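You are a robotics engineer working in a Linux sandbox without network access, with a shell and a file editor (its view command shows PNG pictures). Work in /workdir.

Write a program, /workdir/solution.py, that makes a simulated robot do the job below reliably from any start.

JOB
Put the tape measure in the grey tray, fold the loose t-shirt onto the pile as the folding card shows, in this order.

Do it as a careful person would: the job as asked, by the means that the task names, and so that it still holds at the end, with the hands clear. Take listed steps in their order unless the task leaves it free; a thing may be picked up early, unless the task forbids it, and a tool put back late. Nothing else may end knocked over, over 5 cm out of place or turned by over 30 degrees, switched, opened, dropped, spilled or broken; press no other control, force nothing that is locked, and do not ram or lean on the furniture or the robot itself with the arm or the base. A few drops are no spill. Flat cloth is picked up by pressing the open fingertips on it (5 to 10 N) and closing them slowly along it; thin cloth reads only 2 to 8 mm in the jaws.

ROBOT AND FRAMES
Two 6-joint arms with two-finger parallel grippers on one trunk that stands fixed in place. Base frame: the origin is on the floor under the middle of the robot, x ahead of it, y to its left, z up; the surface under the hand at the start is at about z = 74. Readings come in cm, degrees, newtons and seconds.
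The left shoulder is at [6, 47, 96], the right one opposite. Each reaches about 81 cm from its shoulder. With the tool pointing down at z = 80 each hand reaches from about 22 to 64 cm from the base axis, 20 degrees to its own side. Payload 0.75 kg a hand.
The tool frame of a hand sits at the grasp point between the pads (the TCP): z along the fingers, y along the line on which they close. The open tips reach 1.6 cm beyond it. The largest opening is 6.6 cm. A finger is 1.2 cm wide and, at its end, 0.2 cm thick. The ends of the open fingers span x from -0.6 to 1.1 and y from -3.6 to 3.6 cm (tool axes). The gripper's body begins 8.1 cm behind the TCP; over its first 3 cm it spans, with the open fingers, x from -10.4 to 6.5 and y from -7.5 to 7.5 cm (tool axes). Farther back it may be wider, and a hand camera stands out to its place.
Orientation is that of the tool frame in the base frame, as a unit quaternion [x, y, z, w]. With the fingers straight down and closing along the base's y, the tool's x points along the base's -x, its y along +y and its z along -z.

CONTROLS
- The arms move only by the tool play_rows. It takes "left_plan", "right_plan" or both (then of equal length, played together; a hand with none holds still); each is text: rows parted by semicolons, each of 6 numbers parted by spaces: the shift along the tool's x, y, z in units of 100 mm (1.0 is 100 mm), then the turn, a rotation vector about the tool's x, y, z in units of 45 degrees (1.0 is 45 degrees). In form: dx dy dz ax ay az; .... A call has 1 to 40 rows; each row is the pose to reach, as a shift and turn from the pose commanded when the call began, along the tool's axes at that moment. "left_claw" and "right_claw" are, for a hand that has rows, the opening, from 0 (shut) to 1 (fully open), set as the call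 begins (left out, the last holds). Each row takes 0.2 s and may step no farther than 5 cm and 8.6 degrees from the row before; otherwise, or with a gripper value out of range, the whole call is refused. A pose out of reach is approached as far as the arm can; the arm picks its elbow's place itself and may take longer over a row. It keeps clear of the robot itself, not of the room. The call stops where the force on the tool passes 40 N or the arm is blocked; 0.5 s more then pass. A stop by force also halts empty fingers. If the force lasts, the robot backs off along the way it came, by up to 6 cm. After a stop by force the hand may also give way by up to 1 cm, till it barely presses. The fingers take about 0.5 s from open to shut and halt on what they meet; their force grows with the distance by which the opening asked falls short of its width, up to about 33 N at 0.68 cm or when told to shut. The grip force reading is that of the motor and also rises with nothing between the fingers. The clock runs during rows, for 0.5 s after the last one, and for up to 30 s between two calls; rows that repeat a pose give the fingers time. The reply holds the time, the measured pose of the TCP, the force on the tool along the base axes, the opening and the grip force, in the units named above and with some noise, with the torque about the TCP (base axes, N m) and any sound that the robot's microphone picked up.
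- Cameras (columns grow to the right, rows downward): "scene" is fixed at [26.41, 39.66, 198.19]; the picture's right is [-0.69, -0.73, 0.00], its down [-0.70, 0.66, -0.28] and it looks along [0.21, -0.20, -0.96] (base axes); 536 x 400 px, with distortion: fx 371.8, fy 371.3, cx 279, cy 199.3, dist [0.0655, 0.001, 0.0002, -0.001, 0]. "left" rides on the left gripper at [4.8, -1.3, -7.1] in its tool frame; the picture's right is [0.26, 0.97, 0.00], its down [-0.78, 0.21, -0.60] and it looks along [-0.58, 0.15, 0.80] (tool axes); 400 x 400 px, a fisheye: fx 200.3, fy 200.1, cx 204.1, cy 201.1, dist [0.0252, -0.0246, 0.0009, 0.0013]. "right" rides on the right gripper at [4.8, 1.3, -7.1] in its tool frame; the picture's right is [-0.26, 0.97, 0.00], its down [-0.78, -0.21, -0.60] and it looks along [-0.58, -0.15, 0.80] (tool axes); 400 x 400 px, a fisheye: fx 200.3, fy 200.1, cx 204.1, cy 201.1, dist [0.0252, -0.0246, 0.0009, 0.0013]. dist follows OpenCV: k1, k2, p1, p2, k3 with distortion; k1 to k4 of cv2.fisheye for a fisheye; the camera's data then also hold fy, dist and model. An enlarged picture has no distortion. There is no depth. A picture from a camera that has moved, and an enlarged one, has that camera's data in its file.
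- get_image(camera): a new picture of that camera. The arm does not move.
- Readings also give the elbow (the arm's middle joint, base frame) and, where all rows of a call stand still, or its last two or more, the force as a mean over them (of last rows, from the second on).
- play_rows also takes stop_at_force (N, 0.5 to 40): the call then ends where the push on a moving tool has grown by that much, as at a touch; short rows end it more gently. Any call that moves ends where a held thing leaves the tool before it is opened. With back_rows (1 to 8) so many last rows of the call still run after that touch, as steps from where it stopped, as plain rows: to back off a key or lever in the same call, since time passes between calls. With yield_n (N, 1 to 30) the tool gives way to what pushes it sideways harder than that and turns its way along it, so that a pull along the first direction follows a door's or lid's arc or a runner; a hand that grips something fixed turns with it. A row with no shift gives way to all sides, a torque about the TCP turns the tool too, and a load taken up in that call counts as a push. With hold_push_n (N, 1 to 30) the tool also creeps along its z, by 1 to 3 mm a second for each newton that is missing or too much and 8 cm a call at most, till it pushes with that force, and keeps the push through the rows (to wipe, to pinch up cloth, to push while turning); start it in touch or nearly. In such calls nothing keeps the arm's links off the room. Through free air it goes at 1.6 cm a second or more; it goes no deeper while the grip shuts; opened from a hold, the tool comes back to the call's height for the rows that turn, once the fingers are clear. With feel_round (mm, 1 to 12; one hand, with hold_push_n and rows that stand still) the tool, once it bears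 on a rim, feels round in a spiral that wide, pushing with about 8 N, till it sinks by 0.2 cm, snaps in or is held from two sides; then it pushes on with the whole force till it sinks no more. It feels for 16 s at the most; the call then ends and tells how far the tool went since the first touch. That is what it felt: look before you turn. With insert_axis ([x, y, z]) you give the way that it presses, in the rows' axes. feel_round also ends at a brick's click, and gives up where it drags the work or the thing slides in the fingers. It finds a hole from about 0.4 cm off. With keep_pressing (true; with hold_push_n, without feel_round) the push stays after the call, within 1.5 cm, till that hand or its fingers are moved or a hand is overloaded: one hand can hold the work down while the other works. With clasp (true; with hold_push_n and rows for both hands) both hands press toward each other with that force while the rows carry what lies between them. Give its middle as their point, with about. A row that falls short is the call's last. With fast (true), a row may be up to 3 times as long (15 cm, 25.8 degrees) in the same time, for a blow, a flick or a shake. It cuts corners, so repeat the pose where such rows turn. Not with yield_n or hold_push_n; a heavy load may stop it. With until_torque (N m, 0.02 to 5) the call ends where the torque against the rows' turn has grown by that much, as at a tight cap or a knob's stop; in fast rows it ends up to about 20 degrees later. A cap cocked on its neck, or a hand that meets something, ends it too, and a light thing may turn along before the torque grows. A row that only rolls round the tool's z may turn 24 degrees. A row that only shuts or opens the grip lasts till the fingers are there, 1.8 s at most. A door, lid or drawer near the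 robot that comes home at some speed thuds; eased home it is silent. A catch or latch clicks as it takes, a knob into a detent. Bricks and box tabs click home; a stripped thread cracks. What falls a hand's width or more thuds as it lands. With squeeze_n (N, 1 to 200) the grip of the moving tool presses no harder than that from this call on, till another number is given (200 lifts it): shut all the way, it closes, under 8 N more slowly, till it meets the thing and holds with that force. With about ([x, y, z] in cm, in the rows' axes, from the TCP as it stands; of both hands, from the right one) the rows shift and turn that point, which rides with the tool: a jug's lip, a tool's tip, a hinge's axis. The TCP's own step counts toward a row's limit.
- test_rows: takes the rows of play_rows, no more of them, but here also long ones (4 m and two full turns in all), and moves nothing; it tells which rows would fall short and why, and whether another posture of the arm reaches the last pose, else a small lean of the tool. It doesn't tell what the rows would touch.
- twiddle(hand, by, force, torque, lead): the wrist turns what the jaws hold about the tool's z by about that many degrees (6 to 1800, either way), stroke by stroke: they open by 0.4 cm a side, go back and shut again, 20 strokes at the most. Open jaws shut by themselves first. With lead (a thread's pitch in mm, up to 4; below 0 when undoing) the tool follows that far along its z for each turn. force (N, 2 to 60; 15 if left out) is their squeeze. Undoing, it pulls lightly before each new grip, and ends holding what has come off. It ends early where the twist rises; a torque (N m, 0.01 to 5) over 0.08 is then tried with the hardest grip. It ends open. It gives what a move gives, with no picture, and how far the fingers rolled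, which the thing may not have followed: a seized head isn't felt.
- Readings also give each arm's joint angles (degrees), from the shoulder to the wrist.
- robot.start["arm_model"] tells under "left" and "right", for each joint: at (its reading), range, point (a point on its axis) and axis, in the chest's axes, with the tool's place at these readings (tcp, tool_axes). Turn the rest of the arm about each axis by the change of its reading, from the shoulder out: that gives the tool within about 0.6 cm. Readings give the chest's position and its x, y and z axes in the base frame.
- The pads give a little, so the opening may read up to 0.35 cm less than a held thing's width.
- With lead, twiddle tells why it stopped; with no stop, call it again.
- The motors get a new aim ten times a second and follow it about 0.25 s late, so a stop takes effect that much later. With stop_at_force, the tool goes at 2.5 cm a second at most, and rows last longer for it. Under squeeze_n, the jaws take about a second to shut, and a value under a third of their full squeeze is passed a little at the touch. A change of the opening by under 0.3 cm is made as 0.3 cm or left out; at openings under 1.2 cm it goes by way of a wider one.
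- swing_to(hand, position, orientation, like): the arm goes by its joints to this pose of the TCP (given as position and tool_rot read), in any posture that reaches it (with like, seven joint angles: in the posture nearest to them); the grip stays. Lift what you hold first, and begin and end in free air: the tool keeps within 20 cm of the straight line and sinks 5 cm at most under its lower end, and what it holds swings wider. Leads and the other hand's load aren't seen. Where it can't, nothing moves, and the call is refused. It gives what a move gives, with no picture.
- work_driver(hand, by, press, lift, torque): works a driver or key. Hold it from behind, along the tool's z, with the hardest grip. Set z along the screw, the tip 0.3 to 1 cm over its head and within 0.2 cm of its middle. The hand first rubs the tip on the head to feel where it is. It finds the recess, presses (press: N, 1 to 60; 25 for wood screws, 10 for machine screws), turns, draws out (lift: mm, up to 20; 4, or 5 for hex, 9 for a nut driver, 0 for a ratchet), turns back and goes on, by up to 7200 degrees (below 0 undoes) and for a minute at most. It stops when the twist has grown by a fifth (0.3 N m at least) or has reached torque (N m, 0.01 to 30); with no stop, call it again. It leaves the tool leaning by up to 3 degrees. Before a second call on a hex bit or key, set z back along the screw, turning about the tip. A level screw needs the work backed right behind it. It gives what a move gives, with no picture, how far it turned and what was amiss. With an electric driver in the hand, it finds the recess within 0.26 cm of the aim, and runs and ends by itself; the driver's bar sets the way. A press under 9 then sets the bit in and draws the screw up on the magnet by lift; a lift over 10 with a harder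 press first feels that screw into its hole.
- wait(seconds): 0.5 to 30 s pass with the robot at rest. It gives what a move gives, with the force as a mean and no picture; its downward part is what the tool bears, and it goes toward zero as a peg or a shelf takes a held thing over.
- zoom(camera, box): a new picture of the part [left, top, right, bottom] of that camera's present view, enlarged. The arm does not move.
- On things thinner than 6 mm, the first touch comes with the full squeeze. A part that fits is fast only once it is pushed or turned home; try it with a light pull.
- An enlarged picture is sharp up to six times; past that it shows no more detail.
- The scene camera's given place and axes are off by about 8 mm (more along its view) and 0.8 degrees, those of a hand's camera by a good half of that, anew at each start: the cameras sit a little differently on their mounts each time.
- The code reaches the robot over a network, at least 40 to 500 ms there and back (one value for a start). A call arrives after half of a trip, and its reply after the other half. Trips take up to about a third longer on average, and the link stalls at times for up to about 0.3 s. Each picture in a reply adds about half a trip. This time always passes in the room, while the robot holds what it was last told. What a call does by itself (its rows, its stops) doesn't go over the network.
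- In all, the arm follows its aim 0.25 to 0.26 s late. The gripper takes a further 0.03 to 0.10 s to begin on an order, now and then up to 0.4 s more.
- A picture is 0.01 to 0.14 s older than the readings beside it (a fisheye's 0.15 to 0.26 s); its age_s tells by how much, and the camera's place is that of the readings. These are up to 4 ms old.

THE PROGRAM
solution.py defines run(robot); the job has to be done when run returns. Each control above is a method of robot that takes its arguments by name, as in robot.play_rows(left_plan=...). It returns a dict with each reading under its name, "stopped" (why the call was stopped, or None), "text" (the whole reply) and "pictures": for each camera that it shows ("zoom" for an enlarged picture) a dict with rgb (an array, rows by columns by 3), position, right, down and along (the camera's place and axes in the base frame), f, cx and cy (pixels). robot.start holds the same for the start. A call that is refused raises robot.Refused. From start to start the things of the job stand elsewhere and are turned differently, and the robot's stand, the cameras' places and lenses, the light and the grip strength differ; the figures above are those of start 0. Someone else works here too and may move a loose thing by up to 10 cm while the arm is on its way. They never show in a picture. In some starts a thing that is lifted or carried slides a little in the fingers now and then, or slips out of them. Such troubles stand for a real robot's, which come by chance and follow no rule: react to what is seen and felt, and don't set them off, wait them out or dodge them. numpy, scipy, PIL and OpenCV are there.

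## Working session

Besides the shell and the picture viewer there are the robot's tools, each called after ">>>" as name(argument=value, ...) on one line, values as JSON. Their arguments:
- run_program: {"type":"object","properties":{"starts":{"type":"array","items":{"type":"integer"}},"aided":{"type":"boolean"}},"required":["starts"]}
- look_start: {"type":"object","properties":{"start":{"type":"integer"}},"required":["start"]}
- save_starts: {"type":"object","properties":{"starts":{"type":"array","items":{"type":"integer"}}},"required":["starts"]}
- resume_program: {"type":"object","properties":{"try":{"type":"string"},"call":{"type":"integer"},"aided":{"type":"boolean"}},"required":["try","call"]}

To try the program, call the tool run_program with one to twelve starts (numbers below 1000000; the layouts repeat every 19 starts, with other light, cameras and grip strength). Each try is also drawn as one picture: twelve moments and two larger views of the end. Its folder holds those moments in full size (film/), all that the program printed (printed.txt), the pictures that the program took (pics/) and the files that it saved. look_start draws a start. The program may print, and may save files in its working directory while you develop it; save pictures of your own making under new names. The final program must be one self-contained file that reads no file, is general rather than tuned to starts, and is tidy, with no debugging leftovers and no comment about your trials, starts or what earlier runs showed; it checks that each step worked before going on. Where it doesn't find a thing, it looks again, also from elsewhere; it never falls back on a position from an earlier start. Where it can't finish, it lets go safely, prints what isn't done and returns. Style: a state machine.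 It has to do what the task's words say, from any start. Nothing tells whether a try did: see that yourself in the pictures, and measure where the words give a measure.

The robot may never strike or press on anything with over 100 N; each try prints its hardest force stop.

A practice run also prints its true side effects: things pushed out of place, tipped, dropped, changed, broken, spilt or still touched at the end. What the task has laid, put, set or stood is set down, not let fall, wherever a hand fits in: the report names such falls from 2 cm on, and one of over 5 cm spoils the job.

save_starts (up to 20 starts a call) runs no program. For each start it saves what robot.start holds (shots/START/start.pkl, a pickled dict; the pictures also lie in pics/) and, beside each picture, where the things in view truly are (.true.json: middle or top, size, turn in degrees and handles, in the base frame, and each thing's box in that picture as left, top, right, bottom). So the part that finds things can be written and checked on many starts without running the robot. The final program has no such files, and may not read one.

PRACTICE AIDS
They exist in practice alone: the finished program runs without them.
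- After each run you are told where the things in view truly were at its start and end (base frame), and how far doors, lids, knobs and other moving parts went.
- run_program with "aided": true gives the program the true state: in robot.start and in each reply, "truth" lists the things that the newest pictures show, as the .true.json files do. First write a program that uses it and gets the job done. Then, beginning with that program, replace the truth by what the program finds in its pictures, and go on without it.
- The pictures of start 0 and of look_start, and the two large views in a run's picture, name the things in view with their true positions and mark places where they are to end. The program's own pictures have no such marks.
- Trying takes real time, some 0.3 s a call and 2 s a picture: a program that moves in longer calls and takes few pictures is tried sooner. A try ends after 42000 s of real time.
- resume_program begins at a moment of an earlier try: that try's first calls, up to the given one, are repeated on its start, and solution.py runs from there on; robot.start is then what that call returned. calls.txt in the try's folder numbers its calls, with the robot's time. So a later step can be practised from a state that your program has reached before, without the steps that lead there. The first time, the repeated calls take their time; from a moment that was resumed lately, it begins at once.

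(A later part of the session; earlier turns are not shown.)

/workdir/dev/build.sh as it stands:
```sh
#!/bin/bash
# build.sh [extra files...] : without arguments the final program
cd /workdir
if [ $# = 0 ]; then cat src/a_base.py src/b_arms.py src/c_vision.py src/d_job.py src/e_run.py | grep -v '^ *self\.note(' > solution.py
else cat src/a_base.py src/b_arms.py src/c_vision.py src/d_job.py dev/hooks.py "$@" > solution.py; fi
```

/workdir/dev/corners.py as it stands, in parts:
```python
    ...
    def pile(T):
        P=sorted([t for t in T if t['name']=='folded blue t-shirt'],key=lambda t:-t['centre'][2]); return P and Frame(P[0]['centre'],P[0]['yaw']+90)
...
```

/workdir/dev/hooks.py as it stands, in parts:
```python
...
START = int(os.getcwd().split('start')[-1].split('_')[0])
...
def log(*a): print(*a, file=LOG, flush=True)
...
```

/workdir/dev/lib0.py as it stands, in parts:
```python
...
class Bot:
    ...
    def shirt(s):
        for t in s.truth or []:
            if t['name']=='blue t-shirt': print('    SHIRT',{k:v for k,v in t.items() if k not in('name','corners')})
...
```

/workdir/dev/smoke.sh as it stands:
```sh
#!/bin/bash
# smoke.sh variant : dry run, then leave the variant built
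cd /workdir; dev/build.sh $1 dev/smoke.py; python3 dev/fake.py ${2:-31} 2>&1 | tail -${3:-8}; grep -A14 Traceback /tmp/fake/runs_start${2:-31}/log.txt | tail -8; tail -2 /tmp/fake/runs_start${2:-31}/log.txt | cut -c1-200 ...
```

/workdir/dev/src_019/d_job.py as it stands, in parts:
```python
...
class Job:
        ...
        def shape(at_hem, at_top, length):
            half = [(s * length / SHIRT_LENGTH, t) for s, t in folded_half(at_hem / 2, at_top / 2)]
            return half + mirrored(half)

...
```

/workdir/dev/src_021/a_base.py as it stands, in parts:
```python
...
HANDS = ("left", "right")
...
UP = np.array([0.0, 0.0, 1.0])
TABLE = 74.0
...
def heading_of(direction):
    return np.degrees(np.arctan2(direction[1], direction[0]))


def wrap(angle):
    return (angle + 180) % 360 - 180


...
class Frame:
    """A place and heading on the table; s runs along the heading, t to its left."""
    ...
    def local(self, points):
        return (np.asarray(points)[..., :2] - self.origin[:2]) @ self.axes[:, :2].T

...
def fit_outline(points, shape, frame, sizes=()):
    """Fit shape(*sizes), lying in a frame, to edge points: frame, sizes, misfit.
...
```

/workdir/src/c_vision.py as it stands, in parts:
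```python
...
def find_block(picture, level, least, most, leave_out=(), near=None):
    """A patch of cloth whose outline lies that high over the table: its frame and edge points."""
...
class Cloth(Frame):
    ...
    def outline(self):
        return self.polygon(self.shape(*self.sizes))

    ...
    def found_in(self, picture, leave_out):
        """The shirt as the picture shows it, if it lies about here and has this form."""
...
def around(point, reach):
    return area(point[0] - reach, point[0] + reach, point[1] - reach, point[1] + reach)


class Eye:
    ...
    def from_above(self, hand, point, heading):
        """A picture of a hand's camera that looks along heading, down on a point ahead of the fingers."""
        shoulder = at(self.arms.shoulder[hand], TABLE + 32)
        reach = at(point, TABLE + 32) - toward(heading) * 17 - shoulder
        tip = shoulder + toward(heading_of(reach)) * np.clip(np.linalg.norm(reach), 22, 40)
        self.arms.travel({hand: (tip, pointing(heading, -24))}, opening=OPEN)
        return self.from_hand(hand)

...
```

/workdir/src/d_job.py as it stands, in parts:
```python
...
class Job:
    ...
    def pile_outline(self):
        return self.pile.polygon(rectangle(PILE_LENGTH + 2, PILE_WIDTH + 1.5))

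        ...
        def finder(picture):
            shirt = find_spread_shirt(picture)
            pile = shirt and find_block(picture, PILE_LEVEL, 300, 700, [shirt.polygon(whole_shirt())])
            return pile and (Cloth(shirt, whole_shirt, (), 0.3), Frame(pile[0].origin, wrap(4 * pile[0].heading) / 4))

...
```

```bash
cd /workdir; sed -n 300,560p src/d_job.py; cat src/e_run.py; cat dev/hooks.py
```

```text
        poses = {"left": arms.level("left", shirt.point(shoulder_line(at_top) - 1.8, at_top), shirt.heading + 90),
                 "right": self.astride("right", shirt.point(0, at_hem), shirt.heading + 8, OPEN, 5.5, 5, -90)}
        if not self.pinch(poses, {"left": 4.0, "right": OPEN}, 0.205):
            return self.put_back(poses, self.spread_face_down)
        self.note("pinched")
        left, right = arms.tip("left"), arms.tip("right")
        arms.shift({"left": UP * 4, "right": UP * 7 + toward(shirt.heading) * 5}, step=3.0)
        if not self.holding():
            return self.put_back(poses, self.spread_face_down)
        span, y = np.linalg.norm(left - right), self.lane()

        def carry(*stations, step):
            self.carry({h: [(at(place + toward(heading) * SIDE[h] * span / 2, TABLE + height),
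                             pointing(heading) if h == "left" else pointing(heading, slope, -90))
                            for place, height, heading, slope in stations] for h in HANDS}, step)

        carry(((left + right) / 2 + vec(-3, -4, 0), 17, shirt.heading + 6, 20), (vec(38, y + 4, 0), 33, 40, 30),
              (vec(28, y, 0), 39, 78, 35), (vec(20.5, y, 0), 39, 90, 35), step=4.5)
        carry(*[(vec(x, y, 0), height, 90, 35) for x, height in
                ((21, 31), (31, 29.5), (41, 22), (55, 10), (59, 4.5), (63, 2.5))], step=3.2)
        self.note("laid")
        self.let_go({"left": 60, "right": -90}, 2.0, 3.0, 3.0)
        self.expected = Cloth(Frame(vec(58, y - 21.5), 92), one_side_in, vec(*self.STRIP_WIDTHS) / 2, 0.6)
        return self.inspect_shirt

    def fold_near_side(self):
        """Fold the other side in, by its cuff and its corner of the hem."""
        shirt = self.expected = self.shirt

        def corner(outward):
            reach = shirt.edge @ outward
            return shirt.edge[reach > reach.max() - 0.3].mean(0)

        opening, slants = 4.5, {"left": 0, "right": 40}
        headings = {"left": shirt.heading - 158, "right": shirt.heading}
        edges = {"left": shirt.point(*corner((0.25, 0.97)) + (1.5, -2.4)),
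                 "right": shirt.point(*corner((-0.7, 0.7)) + (0, -0.4))}
        rolls, senses = self.rolling(edges, headings, 40, shirt.heading - 90)
        poses = {h: self.astride(h, edges[h], headings[h] - slants[h], opening, bite, tilt, rolls[h])
                 for h, bite, tilt in (("left", 2.4, 2), ("right", 3.0, 4))}
        if not self.pinch(poses, dict.fromkeys(HANDS, opening), 0.15):
            return self.put_back(poses, self.inspect_shirt)
        grips, inward = {h: shirt.local(poses[h][0]) for h in HANDS}, {"left": 0.5, "right": 3.0}
        self.note("pinched", grips)
        self.carry({h: [(shirt.point(*grips[h] - (0, inward[h] * share), height),
                         pointing(headings[h], slope, rolls[h] + senses[h] * slants[h]))
                        for share, height, slope in ((0.35, 3.5, 15), (1, 5, 40))] for h in HANDS}, step=2.0)
        if not self.holding():
            return self.put_back(poses, self.inspect_shirt)
        ways = {h: [] for h in HANDS}
        for h, (s, t) in grips.items():
            width, beyond = (np.interp(s, (0, SHIRT_LENGTH), ends) for ends in (self.STRIP_WIDTHS, shirt.sizes))
            crease = np.clip(width - beyond, width / 2 - 1.2, width / 2 + 1.2) + self.SLACK[h]
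            radius = t - crease
            for u in np.arange(2, 9) / 8:
                height = max(0.75 * radius * np.sin(np.pi * u), 5.0 - 2.6 * u)
                reach = min(crease + radius * np.cos(np.pi * u), t - inward[h])
                roll = rolls[h] + senses[h] * (slants[h] + (172 - slants[h]) * u)
                ways[h].append((shirt.point(s + u * self.PULL[h], reach, height),
                                pointing(headings[h] + u * self.TWIST[h], 40, roll)))
        self.carry(ways)
        self.note("folded")
        self.let_go({h: headings[h] + self.TWIST[h] + 180 for h in HANDS})
        self.expected = Cloth(shirt, strip, (*self.STRIP_WIDTHS, SHIRT_LENGTH - 1.5), 1.1)
        return self.inspect_shirt

    def swing_strip(self):
        """Turn the strip so that it lies between the hands with the collar nearest."""
        spots, detour = {"left": (29, -4.5), "right": (10, 3.5)}, vec(0, self.lane() - 3.6, 0)
        if self.shirt.is_near(self.STRIP_PLACE, 10, 45):
            detour *= 0
        self.expected = self.shirt.moved(self.slide(self.shirt, self.STRIP_PLACE, spots, 0.8, 4, detour=detour))
        return self.inspect_shirt

    def fold_hem(self):
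        """Take the hem by its corners and fold it up to the collar."""
        arms = self.arms
        shirt = self.expected = self.shirt
        edges = {h: shirt.point(3.5, -SIDE[h] * crossing(shirt.edge, (3.5, 0), -90 * SIDE[h])) for h in HANDS}
        headings = {h: shirt.heading - 180 - 70 * SIDE[h] for h in HANDS}
        rolls, senses = self.rolling(edges, headings, 45, shirt.heading)
        gripped = self.scoop(edges, headings, rolls, depth=self.HEM_DEPTH)
        self.note("scooped")
        grips = {h: shirt.local(arms.tip(h)) + (0, -SIDE[h] * self.HEM_SPREAD) for h in HANDS}
        if gripped:
            arms.move({h: [(shirt.point(*grips[h], 4), arms.rotation(h))] for h in HANDS}, step=2.0)
        if not (gripped and self.holding()):
            arms.move({h: [(shirt.point(*grips[h], 2), arms.rotation(h))] for h in HANDS}, step=2.0)
            self.let_go({h: headings[h] + 180 for h in HANDS}, 3.0)
            return self.inspect_shirt
        length, ways = shirt.sizes[2], {h: [] for h in HANDS}
        for h, (s, t) in grips.items():
            way = length - self.HEM_SHORT - 2 * s
            for share, height, slope, roll in self.HEM_WAY:
                heading = headings[h] - SIDE[h] * 40 * share
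                ways[h].append((shirt.point(s + way * share, t, height),
                                pointing(heading, slope, rolls[h] + senses[h] * roll)))
        self.carry(ways, exactly=True)
        self.note("folded")
        self.let_go({h: shirt.heading - 110 * SIDE[h] for h in HANDS})
        self.expected = Cloth(Frame(shirt.point(length - 10.4, 0), shirt.heading), packet, (20.5, 18.0), 1.6)
        return self.inspect_shirt

    def shift_packet(self):
        """Slide the folded shirt aside, to make room for the pile."""
        reached = self.slide(self.shirt, self.packet_place(), {"right": (-4, 0)}, 1.2, 5, OPEN)
        self.expected = self.shirt.moved(reached)
        return self.inspect_shirt

    # ---- the pile

    def see_pile(self, level, leave_out=()):
        """Look for the pile near where it was left."""
        near = self.pile.origin
        frame, points = self.eye.find(
            "the pile", lambda picture: find_block(picture, level, 300, 900, leave_out, near), around(near, 19))
        heading = self.pile.heading + wrap(4 * (frame.heading - self.pile.heading)) / 4
        self.pile = fit_outline(points, packet, Frame(frame.origin, heading), (21.5, 19))[0]
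        self.note("pile", self.pile.origin, self.pile.heading)

    def fetch_pile(self):
        """Slide the pile next to the folded shirt, where both hands reach it."""
        beside = self.shirt.polygon(packet(21.5, 19.5))
        self.see_pile(PILE_LEVEL, [beside])
        self.home = self.home or self.pile
        goal = Frame(vec(41.5, beside[:, 1].max() + 13.5), -17)
        if self.pile.is_near(goal, 1.6 + 0.2 * self.tries["fetch_pile"], 5 + self.tries["fetch_pile"]):
            return self.lift_packet
        self.undone["pile"] = "the pile is not back in its place"
        self.pile = self.slide(self.pile, goal, {"left": (1, 0)}, PILE_HEIGHT, 9, OPEN)
        return self.fetch_pile

    def carry_packet(self, stations, step, exactly=False):
        """Take the packet's fold through stations: (frame, s, height, the hands' slope)."""
        self.carry({h: [self.arms.level(h, frame.point(s, -SIDE[h] * self.grip_aside, height), frame.heading,
                                        slope, -90 * SIDE[h], -self.LEAN)
                        for frame, s, height, slope in stations] for h in HANDS}, step, exactly)

    def lift_packet(self):
        """Take the folded shirt by its fold; hanging from there, it can be laid down the other way up."""
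        self.see_shirt(self.shirt)
        shirt = self.expected = self.shirt
        sides = [crossing(shirt.edge, (3 - shirt.sizes[0] / 2, 0), heading) for heading in (90, -90)]
        middle, self.grip_aside = (sides[0] - sides[1]) / 2, np.mean(sides) - self.PACKET_INSET
        end = -np.mean([crossing(shirt.edge, (0, middle + side * self.grip_aside), 180) for side in (-1, 1)])
        fold, opening, tilt = Frame(shirt.point(end, middle), shirt.heading), 5.0, 12
        poses = {h: self.astride(h, fold.point(0, -SIDE[h] * self.grip_aside), fold.heading, opening, 3.2, tilt,
                                 -90 * SIDE[h], -self.LEAN) for h in HANDS}
        if not self.pinch(poses, dict.fromkeys(HANDS, opening), 0.25):
            return self.put_back(poses, self.inspect_shirt)
        self.note("pinched", end, self.grip_aside)
        self.carry_packet([(fold, 2.5, 4, tilt), (fold, 5, 8, tilt / 3)], 2.6)
        if not self.holding():
            return self.put_back(poses, self.inspect_shirt)
        self.approach = [(fold, 9, 16, 0), (fold, 10, PILE_HEIGHT + shirt.sizes[0] + 3.5, 0)]
        self.aim = Frame(self.pile.point(1.9 - shirt.sizes[0] / 2, 0), self.pile.heading + 180)
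        return self.lay_packet

    def lay_packet(self):
        """Draw the hanging shirt onto the pile, collar first; if it lies askew, peel it off to lay it anew."""
        length = self.shirt.sizes[0]
        top = PILE_HEIGHT + length + 0.5
        stations = [(self.aim, -(length + self.LAND) * back, top - (length - 1.7) * down, -26 * max(down, 0))
                    for back, down in ((1, -0.13), (0.97, 0.02), (0.65, 0.17), (0.35, 0.42), (0.12, 0.75), (0, 1))]
        self.carry_packet(self.approach + stations[:1], 4.0, exactly=True)
        self.note("over")
        self.carry_packet(stations[1:], 3.5, exactly=True)
        self.note("laid")
        pictures = {h: self.eye.placed(h, *self.eye.shot(h)) for h in HANDS}
        shoulders, widest = (vec(*(find_side(pictures[h], self.pile, SIDE[h], above) for h in HANDS))
                             for above in (PILE_HEIGHT + 0.6, -2))
        self.note("shoulders", np.r_[shoulders, widest])
        lies_on_pile = np.isfinite(shoulders).all()
        if lies_on_pile and self.holding() and self.tries["lay_packet"] < 3:
            aside = (shoulders[0] - shoulders[1]) / 2
            if abs(aside) > 1.0 or widest.max() > PILE_WIDTH / 2 + 1.3:
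                aside += np.clip(widest - np.maximum(shoulders, PILE_WIDTH / 2), 0, 1.2) @ (0.5, -0.5)
                askew = np.clip(np.degrees(0.85 * aside / (length - 2)), -6, 6)
                self.approach, self.aim = stations[-2:0:-1], Frame(self.aim.origin, self.aim.heading - askew)
                return self.lay_packet
        self.let_go(dict.fromkeys(HANDS, self.aim.heading), 3.0, 3.0, 1.8)
        return self.check_stack if lies_on_pile else self.inspect_shirt

    def check_stack(self):
        """Look down on the pile: nothing of the shirt may reach far over its edges."""
        self.eye.step_aside(around(self.pile.origin, 12), ["right"])
        for heading in (self.pile.heading, self.pile.heading - 30):
            picture = self.eye.from_above("left", self.pile.origin, heading)
            block = find_block(picture, PILE_HEIGHT + 1.2, 300, 900, near=self.pile.origin)
            if block is not None:
                beyond = abs(self.pile.local(block[1]) - (PILE_OFFSET, 0)) - vec(PILE_LENGTH, PILE_WIDTH) / 2
                self.note("beyond", beyond.max(0))
                if (beyond < (3.0, 2.0)).all():
                    del self.undone["shirt"]
                    break
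        return self.return_pile

    def return_pile(self):
        self.see_pile(STACK_LEVEL)
        way, swing = self.pile.local(self.home.origin), wrap(self.home.heading - self.pile.heading)
        if np.linalg.norm(way) < 2.2 and abs(swing) < 15:
            self.undone.pop("pile", None)
            return self.finish
        self.push_pile(way, swing)
        return self.return_pile

    def push_pile(self, way, swing):
        """Push the pile by the foot of one side, with open fingers, as far along way as that side allows."""
        arms, start = self.arms, self.pile
        slant = heading_of(way) - swing / 2
        normal = 90 * round(slant / 90)
        depth, breadth = np.roll(vec(PILE_LENGTH, PILE_WIDTH) / 2, round(normal / 90))
        slant, length = np.clip(slant - normal, -28, 28), max(np.linalg.norm(way), abs(swing) / 8)
        offset = -(PILE_DRAG ** 2 * np.radians(swing) / length / np.cos(np.radians(slant))
                   + depth * np.tan(np.radians(slant)))
        spot = Frame(vec(PILE_OFFSET, 0), normal).point(-depth - 0.8, np.clip(offset, 5 - breadth, breadth - 5))
        way = toward(start.heading + normal + slant + swing / 2) * length

        def pose(share, back=0.0, height=1.2):
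            frame = Frame(start.origin + way * share, start.heading + swing * share)
            tip = frame.point(*spot[:2], height) - toward(frame.heading + normal) * back
            tool = pointing(frame.heading + normal, 15, roll)
            return arms.reaching("left", tip, tool, tool.apply([0, 1, 0]))

        roll = 0
        if abs(arms.angles("left", *pose(0.5))[5]) > 130:
            roll = 180

        self.hover({"left": pose(0, 3.2)}, OPEN, 0.0)
        arms.play({"left": [pose(share) for share in np.linspace(0, 1, 5)]}, step=1.7)
        self.note("pushed")
        arms.play({"left": [pose(1, 3), pose(1, 4, 12)]}, step=3.0)
        self.pile = Frame(start.origin + way, start.heading + swing)

    # ---- ending

    def finish(self):
        """Check that the tape measure is still in the tray, and take the hands clear of everything."""
        if not self.tape_is_in_tray():
            self.undone["tape"] = "the tape measure is not in the tray"
        self.eye.step_aside(area(22, 74, -40, 62))

    def set_down(self):
        """The job cannot go on: lower what the hands hold, let go, and see to the pile."""
        arms = self.arms
        hands = [h for h in HANDS if arms.shut[h]]
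        for _ in range(3):
            if hands and max(arms.tip(h)[2] for h in hands) > TABLE + 2.5:
                arms.move({h: [(at(arms.tip(h), TABLE + 1.5), arms.rotation(h))] for h in hands},
                          step=1.0, stop_at_force=12)
        arms.stay(HANDS, opening=OPEN)
        arms.shift({h: UP * max(TABLE + 20 - arms.tip(h)[2], 0) for h in HANDS})
        return self.return_pile if "pile" in self.undone and not self.tries["return_pile"] else None

def run(robot):
    Job(robot).run()

# ---- development hooks
import os, pickle, time, traceback
np.set_printoptions(precision=1, suppress=True, linewidth=200)
START = int(os.getcwd().split('start')[-1].split('_')[0])
LOG = open('log.txt', 'a')
def log(*a): print(*a, file=LOG, flush=True)
def short(x):
    if isinstance(x, dict): return '{' + ' '.join(f'{k[0]}:{short(v)}' for k, v in x.items()) + '}'
    if isinstance(x, (float, np.floating)): return f'{x:.1f}'
    return str(x)
class DevArms(Arms):
    n = 0; truth = None
    def call(self, name, **k):
        r = super().call(name, **k); self.n += 1
        if name in ('zoom', 'get_image'): self.truth = r.get('truth')
        extra = [l for l in r['text'].split('\n') if l and not l.startswith(('left_', 'right_', 'clock', 'chest', 'left joints', 'right joints', 'head pan', 'stops so far'))] if name in ('play_rows', 'swing_to') else []
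        if r.get('stopped') or extra or name == 'swing_to': log(f'  ! #{self.n} {name}', (r.get("stopped") or ' | '.join(extra))[:150], *([f"{h[0]} {self.tip(h)} F{np.round(r[h + '_contact_force']).astype(int)} w{self.opening(h)}" for h in HANDS] if r.get('stopped') else []))
        return r
class DevEye(Eye):
    k = 0; tag = ''
    def zoom(self, points):
        p = super().zoom(points); self.k += 1; name = f'v{self.k:02d}_{self.tag}'
        cv2.imwrite(name + '.png', p['rgb'][:, :, ::-1])
        pickle.dump(dict(pic=p, truth=self.arms.truth, tips={h: self.arms.tip(h) for h in HANDS}, rots={h: self.arms.rotation(h).as_quat() for h in HANDS}, error=self.mount_error['scene']), open(name + '.pkl', 'wb'))
        return p
    def shot(self, hand):
        p, reading = super().shot(hand)
        if self.tag in ('lay_packet', 'check_stack'):
            self.k += 1; pickle.dump(dict(pic=self.placed(hand, p, reading), truth=self.arms.truth, pile=(self.job.pile.origin, self.job.pile.heading)), open(f'h{self.k:02d}_{self.tag}_{hand}.pkl' if self.tag == 'lay_packet' else 'v99_stacked.pkl', 'wb'))
        return p, reading
def enc(x):
    if isinstance(x, Cloth): return dict(C=(x.origin, x.heading, x.shape.__name__, x.sizes, x.level, x.edge))
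    if isinstance(x, Frame): return dict(F=(x.origin, x.heading))
    return type(x)(map(enc, x)) if isinstance(x, (list, tuple)) else x
def dec(x):
    if isinstance(x, dict) and 'F' in x: return Frame(*x['F'])
    if isinstance(x, dict) and 'C' in x: o, h, f, *r = x['C']; return Cloth(Frame(o, h), globals()[f], *r)
    return type(x)(map(dec, x)) if isinstance(x, (list, tuple)) else x
class DevJob(Job):
    SNAP = (); RESUME = RESUME_AT = None; name = ''
    def __init__(self, robot):
        S = self.RESUME and pickle.load(open(self.RESUME, 'rb'))
        if S:
            class R:
                Refused = robot.Refused; start = {**S['start'], **S['state'], **{k: v for k, v in robot.start.items() if k != 'pictures'}}
                def __getattr__(s, k, r=robot): return getattr(r, k)
            robot = R()
        self.first = robot.start
        super().__init__(robot); self.arms = DevArms(robot); self.eye = DevEye(self.arms); self.t0 = time.time(); self.eye.job = self
        if S:
            self.arms.joint_error, self.arms.offset, self.eye.mount_error, self.arms.n, self.arms.shut = S['joint_error'], S['offset'], S['mount_error'], S['n'], S['shut']
            for k, v in S['job'].items(): setattr(self, k, dec(v))
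            self.calibrate = getattr(self, self.RESUME_AT or S['name'])
    def enter(self, state):
        self.name = state.__name__
        if self.name != 'inspect_shirt':
            self.eye.tag = self.name
            log(f'== {self.name} #{self.arms.n} t={self.arms.state["clock"]} real={time.time() - self.t0:.0f}')
        a, e = self.arms, self.eye
        job = {k: enc(v) for k, v in vars(self).items() if k not in ('arms', 'eye', 'first', 't0', 'calibrate')}
        pickle.dump(dict(name=self.name, job=job, shut=a.shut, joint_error=a.joint_error, offset=a.offset, mount_error=e.mount_error, start=self.first, state={k: v for k, v in a.state.items() if k != 'pictures'}, n=a.n), open(f's{a.n:03d}_{self.name}.pkl', 'wb'))
        try: nxt = super().enter(state)
        except (GiveUp, self.arms.robot.Refused) as reason: log('  GIVE UP', reason); raise
        if self.name == 'calibrate': log('  joints', short(self.arms.joint_error))
        return nxt
    def true(self, name):
        T = [t for t in self.arms.truth or [] if t['name'] == name]
        return ' '.join(' '.join(f'{k}={v}' for k, v in t.items() if k in ('centre', 'yaw', 'corners', 'top_z', 'neck', 'lies_open') and not (k == 'yaw' and 'tape' in name)) for t in T).replace(', ', ',')
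    def see_tape_and_tray(self):
        super().see_tape_and_tray(); log('  tape', self.tape[:2], self.true('tape measure'), 'tray', self.tray.origin[:2], round(self.tray.heading), self.true('grey tray'))
    def see_spread_shirt(self):
        super().see_spread_shirt(); log('  shirt', self.shirt.origin[:2], short(self.shirt.heading), 'pile', self.pile.origin[:2], self.true('folded blue t-shirt'), 'lane', self.tray and short(self.lane()))
    def note(self, tag, *args):
        a = self.arms
        if tag == 'seen': return log('  seen', *map(short, args), '|', self.true('blue t-shirt'))
        if tag in ('shoulders', 'beyond'): return log(' ', tag, np.array(args[0], float))
        if tag == 'pile': return log('  pile', *map(short, args), '|', self.true('folded blue t-shirt'), '|', self.true('blue t-shirt') if self.name == 'return_pile' else '')
        log(f'  #{a.n} {tag}', *map(short, args), *[f"| {h[0]} {a.tip(h)} F{np.round(a.state[h + '_contact_force']).astype(int)} w{a.opening(h)}" for h in HANDS])
        if (tag not in ('near', 'calibrated', 'carried', 'lowered', 'pressed', 'slack')) if self.SNAP == 'all' else (self.name, tag) in self.SNAP:
            self.eye.tag = self.name + '-' + tag; m = (a.tip('left') + a.tip('right')) / 2; r = 12 + np.linalg.norm(a.tip('left') - a.tip('right')) / 2
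            self.eye.zoom(np.vstack([around(m, r), around(m, r * .7) + UP * (m[2] - TABLE + 3)])); self.eye.tag = self.name
def run(robot):
    job = make(robot)
    try: job.run()
    except Exception: log(traceback.format_exc()[-900:])
    log('end', job.undone, job.arms.state['clock'], round(time.time() - job.t0))
```

```bash
cd /workdir; cat dev/smoke.py; cat dev/hems.py; cat dev/sum.sh; cat dev/lg.sh; cat dev/ed.py
```

```text
class S(J):
    def holding(self, *a): return True
    def see_shirt(self, guess):
        self.eye.step_aside(area(25, 68, -18, 32))
        P = np.array(guess.shape(*guess.sizes)); pts = np.vstack([np.linspace(a, b, 30) for a, b in zip(P, np.roll(P, -1, 0))])
        self.shirt = Cloth(guess, guess.shape, guess.sizes, guess.level, pts)
    def check_stack(self):
        global find_block; find_block = lambda *a, **k: (0, self.pile.polygon(packet(21, 19))); return Job.check_stack(self)
    def lay_packet(self):
        global find_side; find_side = lambda p, f, side, above: 9 + side * 2.5 * (-1) ** START * (self.tries['lay_packet'] == 1); return Job.lay_packet(self)
    def see_pile(self, level, leave_out=()): self.eye.step_aside(around(self.pile.origin, 19)); log('  pile', self.pile.origin, self.pile.heading); return vec(21, 19)
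    def calibrate(self):
        self.eye.calibrate = lambda *a: 0
        for h in HANDS: self.arms.joint_error[h] = vec(1, .3, -.3, 3, -1.5, -4) * .3; self.arms.offset[h] = vec(.5, -.5, .2)
        Job.calibrate(self); return self.take_tape
    def things(self):
        import json, glob
        return {t['name']: t for n in (0, 5, START % 19) for f in sorted(glob.glob(f'/workdir/shots/{n}/pics/*.true.json')) for t in json.load(open(f))['things']}
    def see_tape_and_tray(self):
        T = self.things(); self.arms.travel({"right": (vec(*self.SURVEYS[0][0]), pointing(0))}, opening=OPEN)
        self.tape = at(T['tape measure']['centre'] if self.tries['take_tape'] == 1 else self.tray.origin, TABLE); p = T['grey tray']; self.tray = Frame(p['centre'], p['yaw'])
        global find_tape; find_tape = lambda p: self.tape
    def has_tape(self): return True
    def see_spread_shirt(self):
        T = self.things(); self.eye.step_aside(area(22, 74, -18, 62))
        self.shirt = Cloth(Frame(vec(26.04, 6.65), 6), whole_shirt, (), .6); p = T['folded blue t-shirt']; self.pile = Frame(p['centre'], p['yaw'] + 90)
    def clearance(self, hand, tcp, tool, opening):
        """least gaps of a box model of the gripper's body"""
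        r = max(5.4, opening / 2 + 4.2)
        P = np.array([(x, y, z) for x in (-2, 2) for y in (-r, 0, r) for z in (-8.1, -11)] + [(x, y, z) for x in (-10.4, 6.5) for y in (-2.3, 2.3) for z in (-8.1, -12)])
        P = tcp + tool.apply(P); out = {'table': P[:, 2].min() - TABLE}
        def box(frame, size, top):
            d = np.c_[abs(frame.local(P)) - np.array(size) / 2, P[:, 2] - top]; return np.linalg.norm(np.clip(d, 0, None), axis=1).min() if (d.max(1) > 0).all() else d.max(1).min()
        out['platform'] = box(Frame(vec(0, 0), 0), (35, 200), 84.5)
        if self.tray: out['tray'] = box(self.tray, TRAY_SIZE, 76.2)
        if self.pile and self.name not in ('fetch_pile', 'return_pile'): out['pile'] = box(self.pile, (23.5, 19), 78.2)
        return out
def make(robot):
    job = S(robot); robot.job = job; return job
"""the shirt's own hem corners (t) and cuff tops (t) through the stages, in the frame of the collar (t>0: robot's left)"""
import pickle,glob,numpy as np,sys,re
def T(d,n): return [t for t in d['truth'] or [] if t['name']==n]
def ax(h): h=np.radians(h); return np.array([[np.cos(h),np.sin(h)],[-np.sin(h),np.cos(h)]])
for run in sys.argv[1:]:
 for D in sorted(glob.glob(f'/workdir/runs/{run}_start*')):
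  log=open(D+'/log.txt').read(); out=[D[-2:]]
  seen=re.findall(r'seen \[(.*?)\] (\S+) \[(.*?)\]',log)
  strips=[s for s in seen if len(s[2].split())==3]; out.append('w%s'%strips[-1][2].split()[0].ljust(4))
  for tag in ('swing_strip','shift_packet'):
    fs=sorted(glob.glob(D+f'/v*_{tag}.pkl'))
    t=fs and T(pickle.load(open(fs[-1],'rb')),'blue t-shirt')
    if not t: out.append('-'); continue
    s=strips[-1] if tag=='swing_strip' else seen[-1]
    C=np.array(t[0]['own_corners']); L=(C[:2,:2]-np.array(s[0].split(),float)[:2])@ax(float(s[1])).T
    out.append(tag[:2]+' '+' '.join('(%4.1f %4.1f)'%(l[0],-l[1]) for l in L))
  for f in sorted(glob.glob(D+'/h*_lay_packet_right.pkl'))[:1]+glob.glob(D+'/v99*.pkl'):
    d=pickle.load(open(f,'rb')); t=T(d,'blue t-shirt')[0]; p=T(d,'folded blue t-shirt')[0]
    C=np.array(t['own_corners']); L=(C[:,:2]-p['centre'][:2])@ax(p['yaw']+90).T
    out.append('| '+' '.join('(%4.1f %5.1f %4.1f)'%(*l,z-78.2) for l,z in zip(L[:2],C[:,2])))
  out.append('lays %d'%log.count('shoulders'))
  print(*out)
#!/bin/bash
for d in runs/$1_start*; do echo -n "${d##*start}: "; grep -E "shoulders|beyond|GIVE|passed its limit|views|== (spread|fold_near|fold_hem|lift|swing|shift|fetch|return)" $d/log.txt | sed -E 's/== ([a-z]{2})[a-z]*_([a-z]).*/\1\2/; s/.*(#[0-9]+).*\((l|r)[a-z]* hand.*limit.*/STOP\1\2/; s/views (.).*top_z=([0-9.]+).*/\1=\2/; s/shoulders/sh/' | tr '\n' ' ' | sed 's/  */ /g'; echo; done
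#!/bin/bash
# lg.sh run from to starts... : compact log part
r=$1; a=$2; b=$3; shift 3
for n in "$@"; do echo "-- $n"; sed -n "/== $a/,/== $b/p" runs/${r}_start$n*/log.txt | grep -v '^==' | sed -E 's/centre=[^ ]* //g; s/corners=[^ ]* //; s/lies_open=[^ ]* //; s/ +/ /g; s/; the commanded pose.*one//; s/\(the readings[^)]*\)//' | cut -c1-${W:-150}; done
A,B,C,D=[f'/workdir/src/{n}.py' for n in('a_base','b_arms','c_vision','d_job')]
def sub(f,a,b):
    s=open(f).read(); assert s.count(a)==1,(f,a,s.count(a)); open(f,'w').write(s.replace(a,b))
def between(f,a,b,new):
    s=open(f).read(); assert s.count(a)==1,(a,s.count(a)); i=s.index(a); j=s.index(b,i) if b else len(s); open(f,'w').write(s[:i]+new+s[j:])
```

```bash
cd /workdir; python3 dev/hems.py 022; dev/sum.sh 022; ls runs/022*/ | head -30; ls runs | tail -14
```

```text
43 w13.6 sw ( 0.6 -0.4) ( 1.6  1.3) sh (11.1  2.8) ( 8.1 -5.6) | ( 6.5   3.4  0.1) ( 7.5  -4.2  0.9) | ( 6.7   3.3  0.1) ( 7.6  -4.3  0.8) lays 1
44 w13.5 sw (-0.5 -0.8) ( 1.3  0.6) sh ( 8.2  3.0) ( 6.1 -5.7) | ( 3.0  12.9 -4.0) ( 3.8  -5.2  1.0) | ( 3.0  12.9 -4.0) ( 3.8  -5.2  1.0) lays 1
45 w13.8 sw ( 0.5 -0.7) ( 1.8  0.5) sh ( 7.8  2.3) ( 4.5 -3.7) | ( 5.6   8.7  0.4) ( 5.1  -6.6  1.0) | ( 5.6   8.6  0.3) ( 4.8  -6.7  1.0) lays 1
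46 w14.3 sw ( 0.5 -1.4) ( 0.4  0.1) sh ( 9.8  4.3) ( 6.8 -3.4) | ( 5.6   3.8  0.2) ( 3.2  -9.4  1.0) | ( 5.7   3.6  0.2) ( 3.0  -9.4  0.7) lays 1
47 w13.9 sw ( 0.6 -1.5) ( 0.1 -0.6) sh ( 7.7  3.9) ( 7.0 -4.6) | ( 6.5   9.5  0.1) ( 5.7  -4.9  0.7) | ( 6.5   9.5  0.1) ( 5.7  -5.0  0.6) lays 1
48 w13.  sw ( 0.1 -2.4) ( 1.7  0.9) sh ( 8.6  2.8) ( 5.6 -3.1) | ( 6.1   8.5  0.1) ( 4.5  -7.1  1.0) | ( 6.1   8.5  0.1) ( 4.5  -7.2  0.9) lays 1
49 w13.7 sw ( 1.2 -2.2) ( 0.6  0.7) - lays 0
50 w13.1 sw ( 0.8 -2.9) ( 0.9 -0.9) sh ( 7.2  0.6) ( 7.6 -5.3) | ( 7.0   6.0  0.8) ( 4.9  -6.8  0.6) | ( 7.2   6.0  0.5) ( 4.9  -7.0  0.5) lays 1
51 w13.4 sw ( 0.1 -1.1) ( 0.6  1.7) sh (11.5  3.0) (10.0 -3.5) | ( 5.7   6.1  1.4) ( 6.0  -7.5  1.0) | ( 5.8   6.0  1.4) ( 6.1  -7.7  0.9) lays 1
52 w14.  sw ( 0.4 -1.4) ( 0.7 -0.3) sh ( 8.7  3.5) ( 8.2 -3.3) | ( 6.8   5.1  0.8) ( 5.8  -6.9  1.2) | ( 6.7   5.2  0.8) ( 5.9  -6.8  1.1) lays 1
53 w13.3 sw (-0.1 -0.6) ( 1.6  0.6) sh ( 9.2  2.7) ( 5.8 -4.8) | ( 5.6   7.0  0.3) ( 4.2  -5.2  0.7) | ( 5.7   7.0  0.2) ( 4.1  -5.2  0.7) lays 1
54 w13.  sw ( 0.8 -3.7) ( 1.3  0.3) sh ( 6.3  1.8) ( 6.9 -6.3) | ( 5.9   5.4  0.1) ( 5.2  -4.7  1.8) | ( 6.0   5.5  0.1) ( 5.3  -4.8  1.7) lays 1
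43: spf fon sws foh shp fep fep lip sh [7.9 8.4] beyond [ 1.3 -0.6] rep a=82.3 b=82.1 rep 
44: spf fon sws foh shp fep fep lip sh [9.3 9.3] beyond [1.6 1.1] rep a=82.0 b=82.0 rep 
45: spf fon sws foh shp fep STOP#97l fep lip sh [8.6 8.3] beyond [2.2 0.2] rep a=82.1 b=81.9 rep 
46: spf fon sws foh shp fep fep lip sh [9. 8.3] beyond [0.9 0.8] rep a=82.0 b=81.8 rep rep 
47: spf fon sws foh shp fep fep lip sh [9.4 7.6] beyond [1.4 0.8] rep a=81.8 b=81.8 rep 
48: spf STOP#44r fon sws foh shp fep fep lip sh [9.7 9.5] beyond [1.9 0.3] rep a=82.0 b=81.8 rep rep 
49: spf fon sws foh GIVE UP the shirt, lying as it should, was not found 
50: spf fon sws foh shp fep fep lip sh [9.5 7.9] beyond [1.7 0.4] rep a=82.0 b=81.9 rep 
51: spf fon sws foh shp fep fep lip sh [8.1 9.7] beyond [1.2 1.1] rep a=82.0 b=81.8 GIVE UP the pile was not found 
52: spf fon sws foh shp fep STOP#97l STOP#99l fep fep lip sh [7.8 8.1] beyond [1.5 0. ] rep a=82.9 b=82.1 rep 
53: spf spf fon sws foh shp fep fep lip sh [7.3 8.4] beyond [1.6 0.5] rep a=82.0 b=82.1 rep 
54: spf STOP#44r fon sws foh shp fep fep lip sh [ 8.7 10.2] beyond [0.9 0.8] rep a=82.1 b=82.0 rep 
runs/022_start43/:
calls.txt
film
film.png
h11_lay_packet_left.pkl
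h12_lay_packet_right.pkl
log.txt
pics
printed.txt
s000_calibrate.pkl
s018_take_tape.pkl
s028_put_tape.pkl
s034_take_tape.pkl
s037_spread_face_down.pkl
s049_inspect_shirt.pkl
s051_fold_near_side.pkl
s060_inspect_shirt.pkl
s062_swing_strip.pkl
s068_inspect_shirt.pkl
s070_fold_hem.pkl
s081_inspect_shirt.pkl
s083_shift_packet.pkl
s089_inspect_shirt.pkl
s091_fetch_pile.pkl
s099_fetch_pile.pkl
s101_lift_packet.pkl
s108_lay_packet.pkl
s114_check_stack.pkl
s118_return_pile.pkl
s165_return_pile.pkl
021_start41
021_start42
022_start43
022_start44
022_start45
022_start46
022_start47
022_start48
022_start49
022_start50
022_start51
022_start52
022_start53
022_start54
```

```bash
cd /workdir; cat > dev/v_23.py <<'EOF'
UPW = [(0.13, 7.5, 48, 25), (0.3, 13, 56, 55), (0.5, 16, 60, 90)]
def slack(e): return UPW + [(0.68, 12, 60, 100), (0.83, 7.5, (60 + e) / 2, 120), (0.93, 5.2, e, 150), (1, 4.2, e, 178)]
WAYS = {0: slack(48), 1: slack(64), 2: UPW + [(0.72, 15, 62, 120), (0.92, 11, 66, 152), (1, 7.5, 68, 172), (1, 4.2, 68, 178)], 3: slack(64)}
class J(DevJob):
    K = (START - 55) // 3 % 4
    HEM_WAY = WAYS[K]; HEM_DEPTH, HEM_SPREAD = (4.2, 0.9) if K == 3 else (3.0, 1.3)
    LAND = 2.5 if START % 2 else 0.6
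    SNAP = (('fold_hem', 'folded'),)
    def note(self, tag, *args):
        super().note(tag, *args)
        if (self.name, tag) == ('fold_hem', 'folded'):
            t = [t for t in self.arms.truth or [] if t['name'] == 'blue t-shirt']
            if t: log('  own', np.array([np.r_[self.shirt.local(c), c[2] - TABLE] for c in np.array(t[0]['own_corners'])[:2]]).ravel())
    def second(self, what, finder, points):
        for hand in HANDS:
            m = points.mean(0)
            if (hand == 'left') != (m[1] > -3): continue
            try:
                p = self.eye.from_above(hand, m, heading_of(m - self.arms.shoulder[hand])); pickle.dump(dict(pic=p, truth=self.arms.truth), open(f'above_{self.arms.n}_{what}.pkl', 'wb'))
                log('  above', what, hand, *map(short, finder(p) or ['None']))
            except GiveUp as e: log('  above fails', e)
    def see_shirt(self, guess):
        super().see_shirt(guess)
        if self.name == 'inspect_shirt' and START % 3 == 0:
            def f(p):
                c = guess.found_in(p, [self.pile_outline()]); return c and (c.origin[:2], c.heading, c.sizes)
            self.second(guess.shape.__name__, f, self.shirt.outline() @ np.eye(2, 3) + UP * 75)
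    def see_pile(self, level, leave_out=()):
        near = self.pile.origin; super().see_pile(level, leave_out)
        if START % 3 == 1:
            def f(p):
                b = find_block(p, level, 300, 900, leave_out, near)
                if b is None: return None
                heading = self.pile.heading + wrap(4 * (b[0].heading - self.pile.heading)) / 4
                c = fit_outline(b[1], packet, Frame(b[0].origin, heading), (21.5, 19))[0]; return c.origin[:2], c.heading
            self.second('pile', f, around(near, 19))
def make(robot): return J(robot)
EOF
for s in 55 58 61 64; do echo "-- $s"; dev/smoke.sh dev/v_23.py $s 6 | cut -c1-200; done
```

```text
-- 55
call 104 lay_packet left {'roll2'}  end [33.5 24.6 81.6] q [ -28.   11.  143. -109.   21.  171.]
call 105 lay_packet left {'roll2'}  end [33.5 24.7 81.6] q [ -28.   11.  143. -109.   21.  171.]
call 108 lay_packet left {'roll2'}  end [33.5 24.7 81.6] q [ -28.   11.  143. -109.   21.  171.]
call 109 lay_packet left {'roll2'}  end [30.4 25.3 90.5] q [-30. -12. 145. -54.  24. 111.]
    clock 200.9
Done.
== finish #120 t=197.1 real=2
end {} 200.9 2
-- 58
call 104 lay_packet left {'roll2'}  end [34.8 25.6 81.6] q [-21.  13. 138. -84.  30. 170.]
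call 105 lay_packet left {'roll2'}  end [34.8 25.7 81.6] q [-21.  13. 138. -84.  30. 170.]
call 108 lay_packet left {'roll2'}  end [34.8 25.7 81.6] q [-21.  13. 138. -84.  30. 170.]
call 109 lay_packet left {'roll2'}  end [31.9 26.8 90.6] q [-20.  -8. 140. -56.  37. 137.]
    clock 201.3
Done.
== finish #120 t=197.1 real=2
end {} 201.3 2
-- 61
call 104 lay_packet left {'roll2'}  end [33.5 26.  81.6] q [ -25.   10.  145. -107.   23.  171.]
call 105 lay_packet left {'roll2'}  end [33.5 26.  81.6] q [ -25.   10.  145. -107.   23.  171.]
call 108 lay_packet left {'roll2'}  end [33.5 26.  81.6] q [ -25.   10.  145. -107.   23.  171.]
call 109 lay_packet left {'roll2'}  end [30.4 26.6 90.5] q [-27. -13. 146. -55.  26. 114.]
    clock 202.5
Done.
== finish #120 t=197.1 real=2
end {} 202.5 2
-- 64
call 104 lay_packet left {'roll2'}  end [34.7 24.5 81.6] q [-23.  14. 137. -85.  29. 170.]
call 105 lay_packet left {'roll2'}  end [34.8 24.5 81.6] q [-23.  14. 137. -85.  29. 170.]
call 108 lay_packet left {'roll2'}  end [34.8 24.5 81.6] q [-23.  14. 137. -85.  29. 170.]
call 109 lay_packet left {'roll2'}  end [31.9 25.7 90.6] q [-23.  -7. 139. -56.  36. 136.]
    clock 204.1
Done.
== finish #120 t=200.3 real=2
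end {} 204.1 2
```

```bash
cd /workdir; for s in 55 58 61 64; do echo "-- $s"; dev/smoke.sh dev/v_23.py $s 60 | grep -v lay_packet | cut -c1-170 | head -12; grep above /tmp/fake/runs_start$s/log.txt | head -5; done; tail -3 solution.py
```

```text
-- 55
--- 55
call 14 calibrate right {'roll2'}  end [44.  -4.  88.8] q [  39.   31.   91.   54.   35. -169.]
call 15 calibrate right {'roll2'}  end [44.  -4.  88.8] q [  39.   31.   91.   54.   35. -169.]
call 43 spread_face_down right {'roll2'}  end [ 62.4 -16.6  86.4] q [  19.   54.   48.   35.   63. -164.]
call 50 fold_near_side left {'singular'}  end [33.3 21.3 80.2] q [ -32.   17.  141. -119.   25.   59.]
call 53 fold_near_side right {'roll2'}  end [ 56.2 -19.5  86.3] q [ 16.  44.  68.  43.  64. 169.]
call 69 fold_hem left {'roll2'}  end [24.5  5.1 79.3] q [-49.  32. 117. -88.  41. 170.]
call 70 fold_hem left {'roll2'}  end [24.5  5.2 79.3] q [-49.  32. 117. -88.  41. 170.]
call 72 fold_hem left {'roll2'}  end [24.5  5.2 79.3] q [-49.  32. 117. -88.  41. 170.]
call 73 fold_hem left {'roll2'}  end [26.   9.4 88.3] q [-43.  16. 121. -71.  47. 154.]
    clock 200.9
Done.
-- 58
--- 58
call 14 calibrate right {'roll2'}  end [44.  -4.  88.8] q [  39.   31.   91.   54.   35. -169.]
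call 15 calibrate right {'roll2'}  end [44.  -4.  88.8] q [  39.   31.   91.   54.   35. -169.]
call 43 spread_face_down right {'roll2'}  end [ 62.3 -14.8  86.4] q [  21.   54.   48.   36.   59. -164.]
call 50 fold_near_side left {'singular'}  end [33.3 23.1 80.2] q [ -29.   16.  142. -116.   26.   60.]
call 53 fold_near_side right {'roll2'}  end [ 56.2 -17.7  86.3] q [ 18.  45.  66.  43.  64. 170.]
call 69 fold_hem left {'roll2'}  end [24.8  5.4 79. ] q [ -45.   40.  118. -103.   57.  170.]
call 70 fold_hem left {'roll2'}  end [24.8  5.4 79. ] q [ -45.   40.  118. -103.   57.  170.]
call 72 fold_hem left {'roll2'}  end [24.8  5.4 79. ] q [ -45.   40.  118. -103.   57.  170.]
call 73 fold_hem left {'roll2'}  end [26.3  9.6 88. ] q [-38.  22. 125. -90.  60. 156.]
    clock 201.3
Done.
-- 61
--- 61
call 14 calibrate right {'roll2'}  end [44.  -4.  88.8] q [  39.   31.   91.   54.   35. -169.]
call 15 calibrate right {'roll2'}  end [44.  -4.  88.8] q [  39.   31.   91.   54.   35. -169.]
call 43 spread_face_down right {'roll2'}  end [ 62.3 -14.7  86.4] q [  21.   54.   48.   36.   59. -164.]
call 50 fold_near_side left {'singular'}  end [33.3 23.2 80.2] q [ -28.   16.  142. -116.   26.   60.]
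call 53 fold_near_side right {'roll2'}  end [ 56.2 -17.6  86.3] q [ 18.  45.  66.  43.  64. 170.]
call 69 fold_hem left {'roll2'} {'table': 1.5} end [24.8  5.4 78.9] q [ -44.   42.  118. -105.   62.  170.]
call 69 fold_hem right  {'table': 1.4} end [24.8 -5.9 78.7] q [  43.   42.  118.  104.   62. -166.]
call 70 fold_hem left {'roll2'} {'table': 1.5} end [24.8  5.4 78.9] q [ -44.   42.  118. -105.   62.  170.]
call 70 fold_hem right  {'table': 1.4} end [24.8 -5.9 78.7] q [  43.   42.  118.  104.   62. -166.]
call 72 fold_hem left {'roll2'} {'table': 1.5} end [24.8  5.4 78.9] q [ -44.   42.  118. -105.   62.  170.]
call 72 fold_hem right  {'table': 1.4} end [24.8 -5.9 78.7] q [  43.   42.  118.  104.   62. -166.]
-- 64
--- 64
call 14 calibrate right {'roll2'}  end [44.  -4.  88.8] q [  39.   31.   91.   54.   35. -169.]
call 15 calibrate right {'roll2'}  end [44.  -4.  88.8] q [  39.   31.   91.   54.   35. -169.]
call 43 spread_face_down right {'roll2'}  end [ 62.4 -15.9  86.4] q [  20.   55.   46.   35.   63. -164.]
call 50 fold_near_side left {'singular'}  end [33.3 21.9 80.2] q [ -31.   16.  141. -118.   25.   59.]
call 53 fold_near_side right {'roll2'}  end [ 56.2 -18.9  86.3] q [ 17.  45.  68.  43.  64. 170.]
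call 69 fold_hem left {'roll2'}  end [24.3  3.9 79. ] q [ -47.   40.  117. -105.   56.  170.]
call 70 fold_hem left {'roll2'}  end [24.3  3.9 79. ] q [ -47.   40.  117. -105.   56.  170.]
call 72 fold_hem left {'roll2'}  end [24.3  3.9 79. ] q [ -47.   40.  117. -105.   56.  170.]
call 73 fold_hem left {'roll2'}  end [25.8  8.1 88. ] q [-40.  23. 123. -91.  58. 156.]
    clock 204.1
Done.
                c = fit_outline(b[1], packet, Frame(b[0].origin, heading), (21.5, 19))[0]; return c.origin[:2], c.heading
            self.second('pile', f, around(near, 19))
def make(robot): return J(robot)
```

```bash
cd /workdir; sed -i 's/(0.92, 11, 66, 152), (1, 7.5, 68, 172), (1, 4.2, 68, 178)/(0.92, 11, 64, 152), (1, 7.5, 65, 172), (1, 4.2, 65, 178)/' dev/v_23.py; dev/smoke.sh dev/v_23.py 61 3 | cut -c1-150; cp -r src dev/src_023
```

```text
call 109 lay_packet left {'roll2'}  end [30.4 26.6 90.5] q [-27. -13. 146. -55.  26. 114.]
    clock 202.5
Done.
== finish #120 t=197.1 real=2
end {} 202.5 3
```

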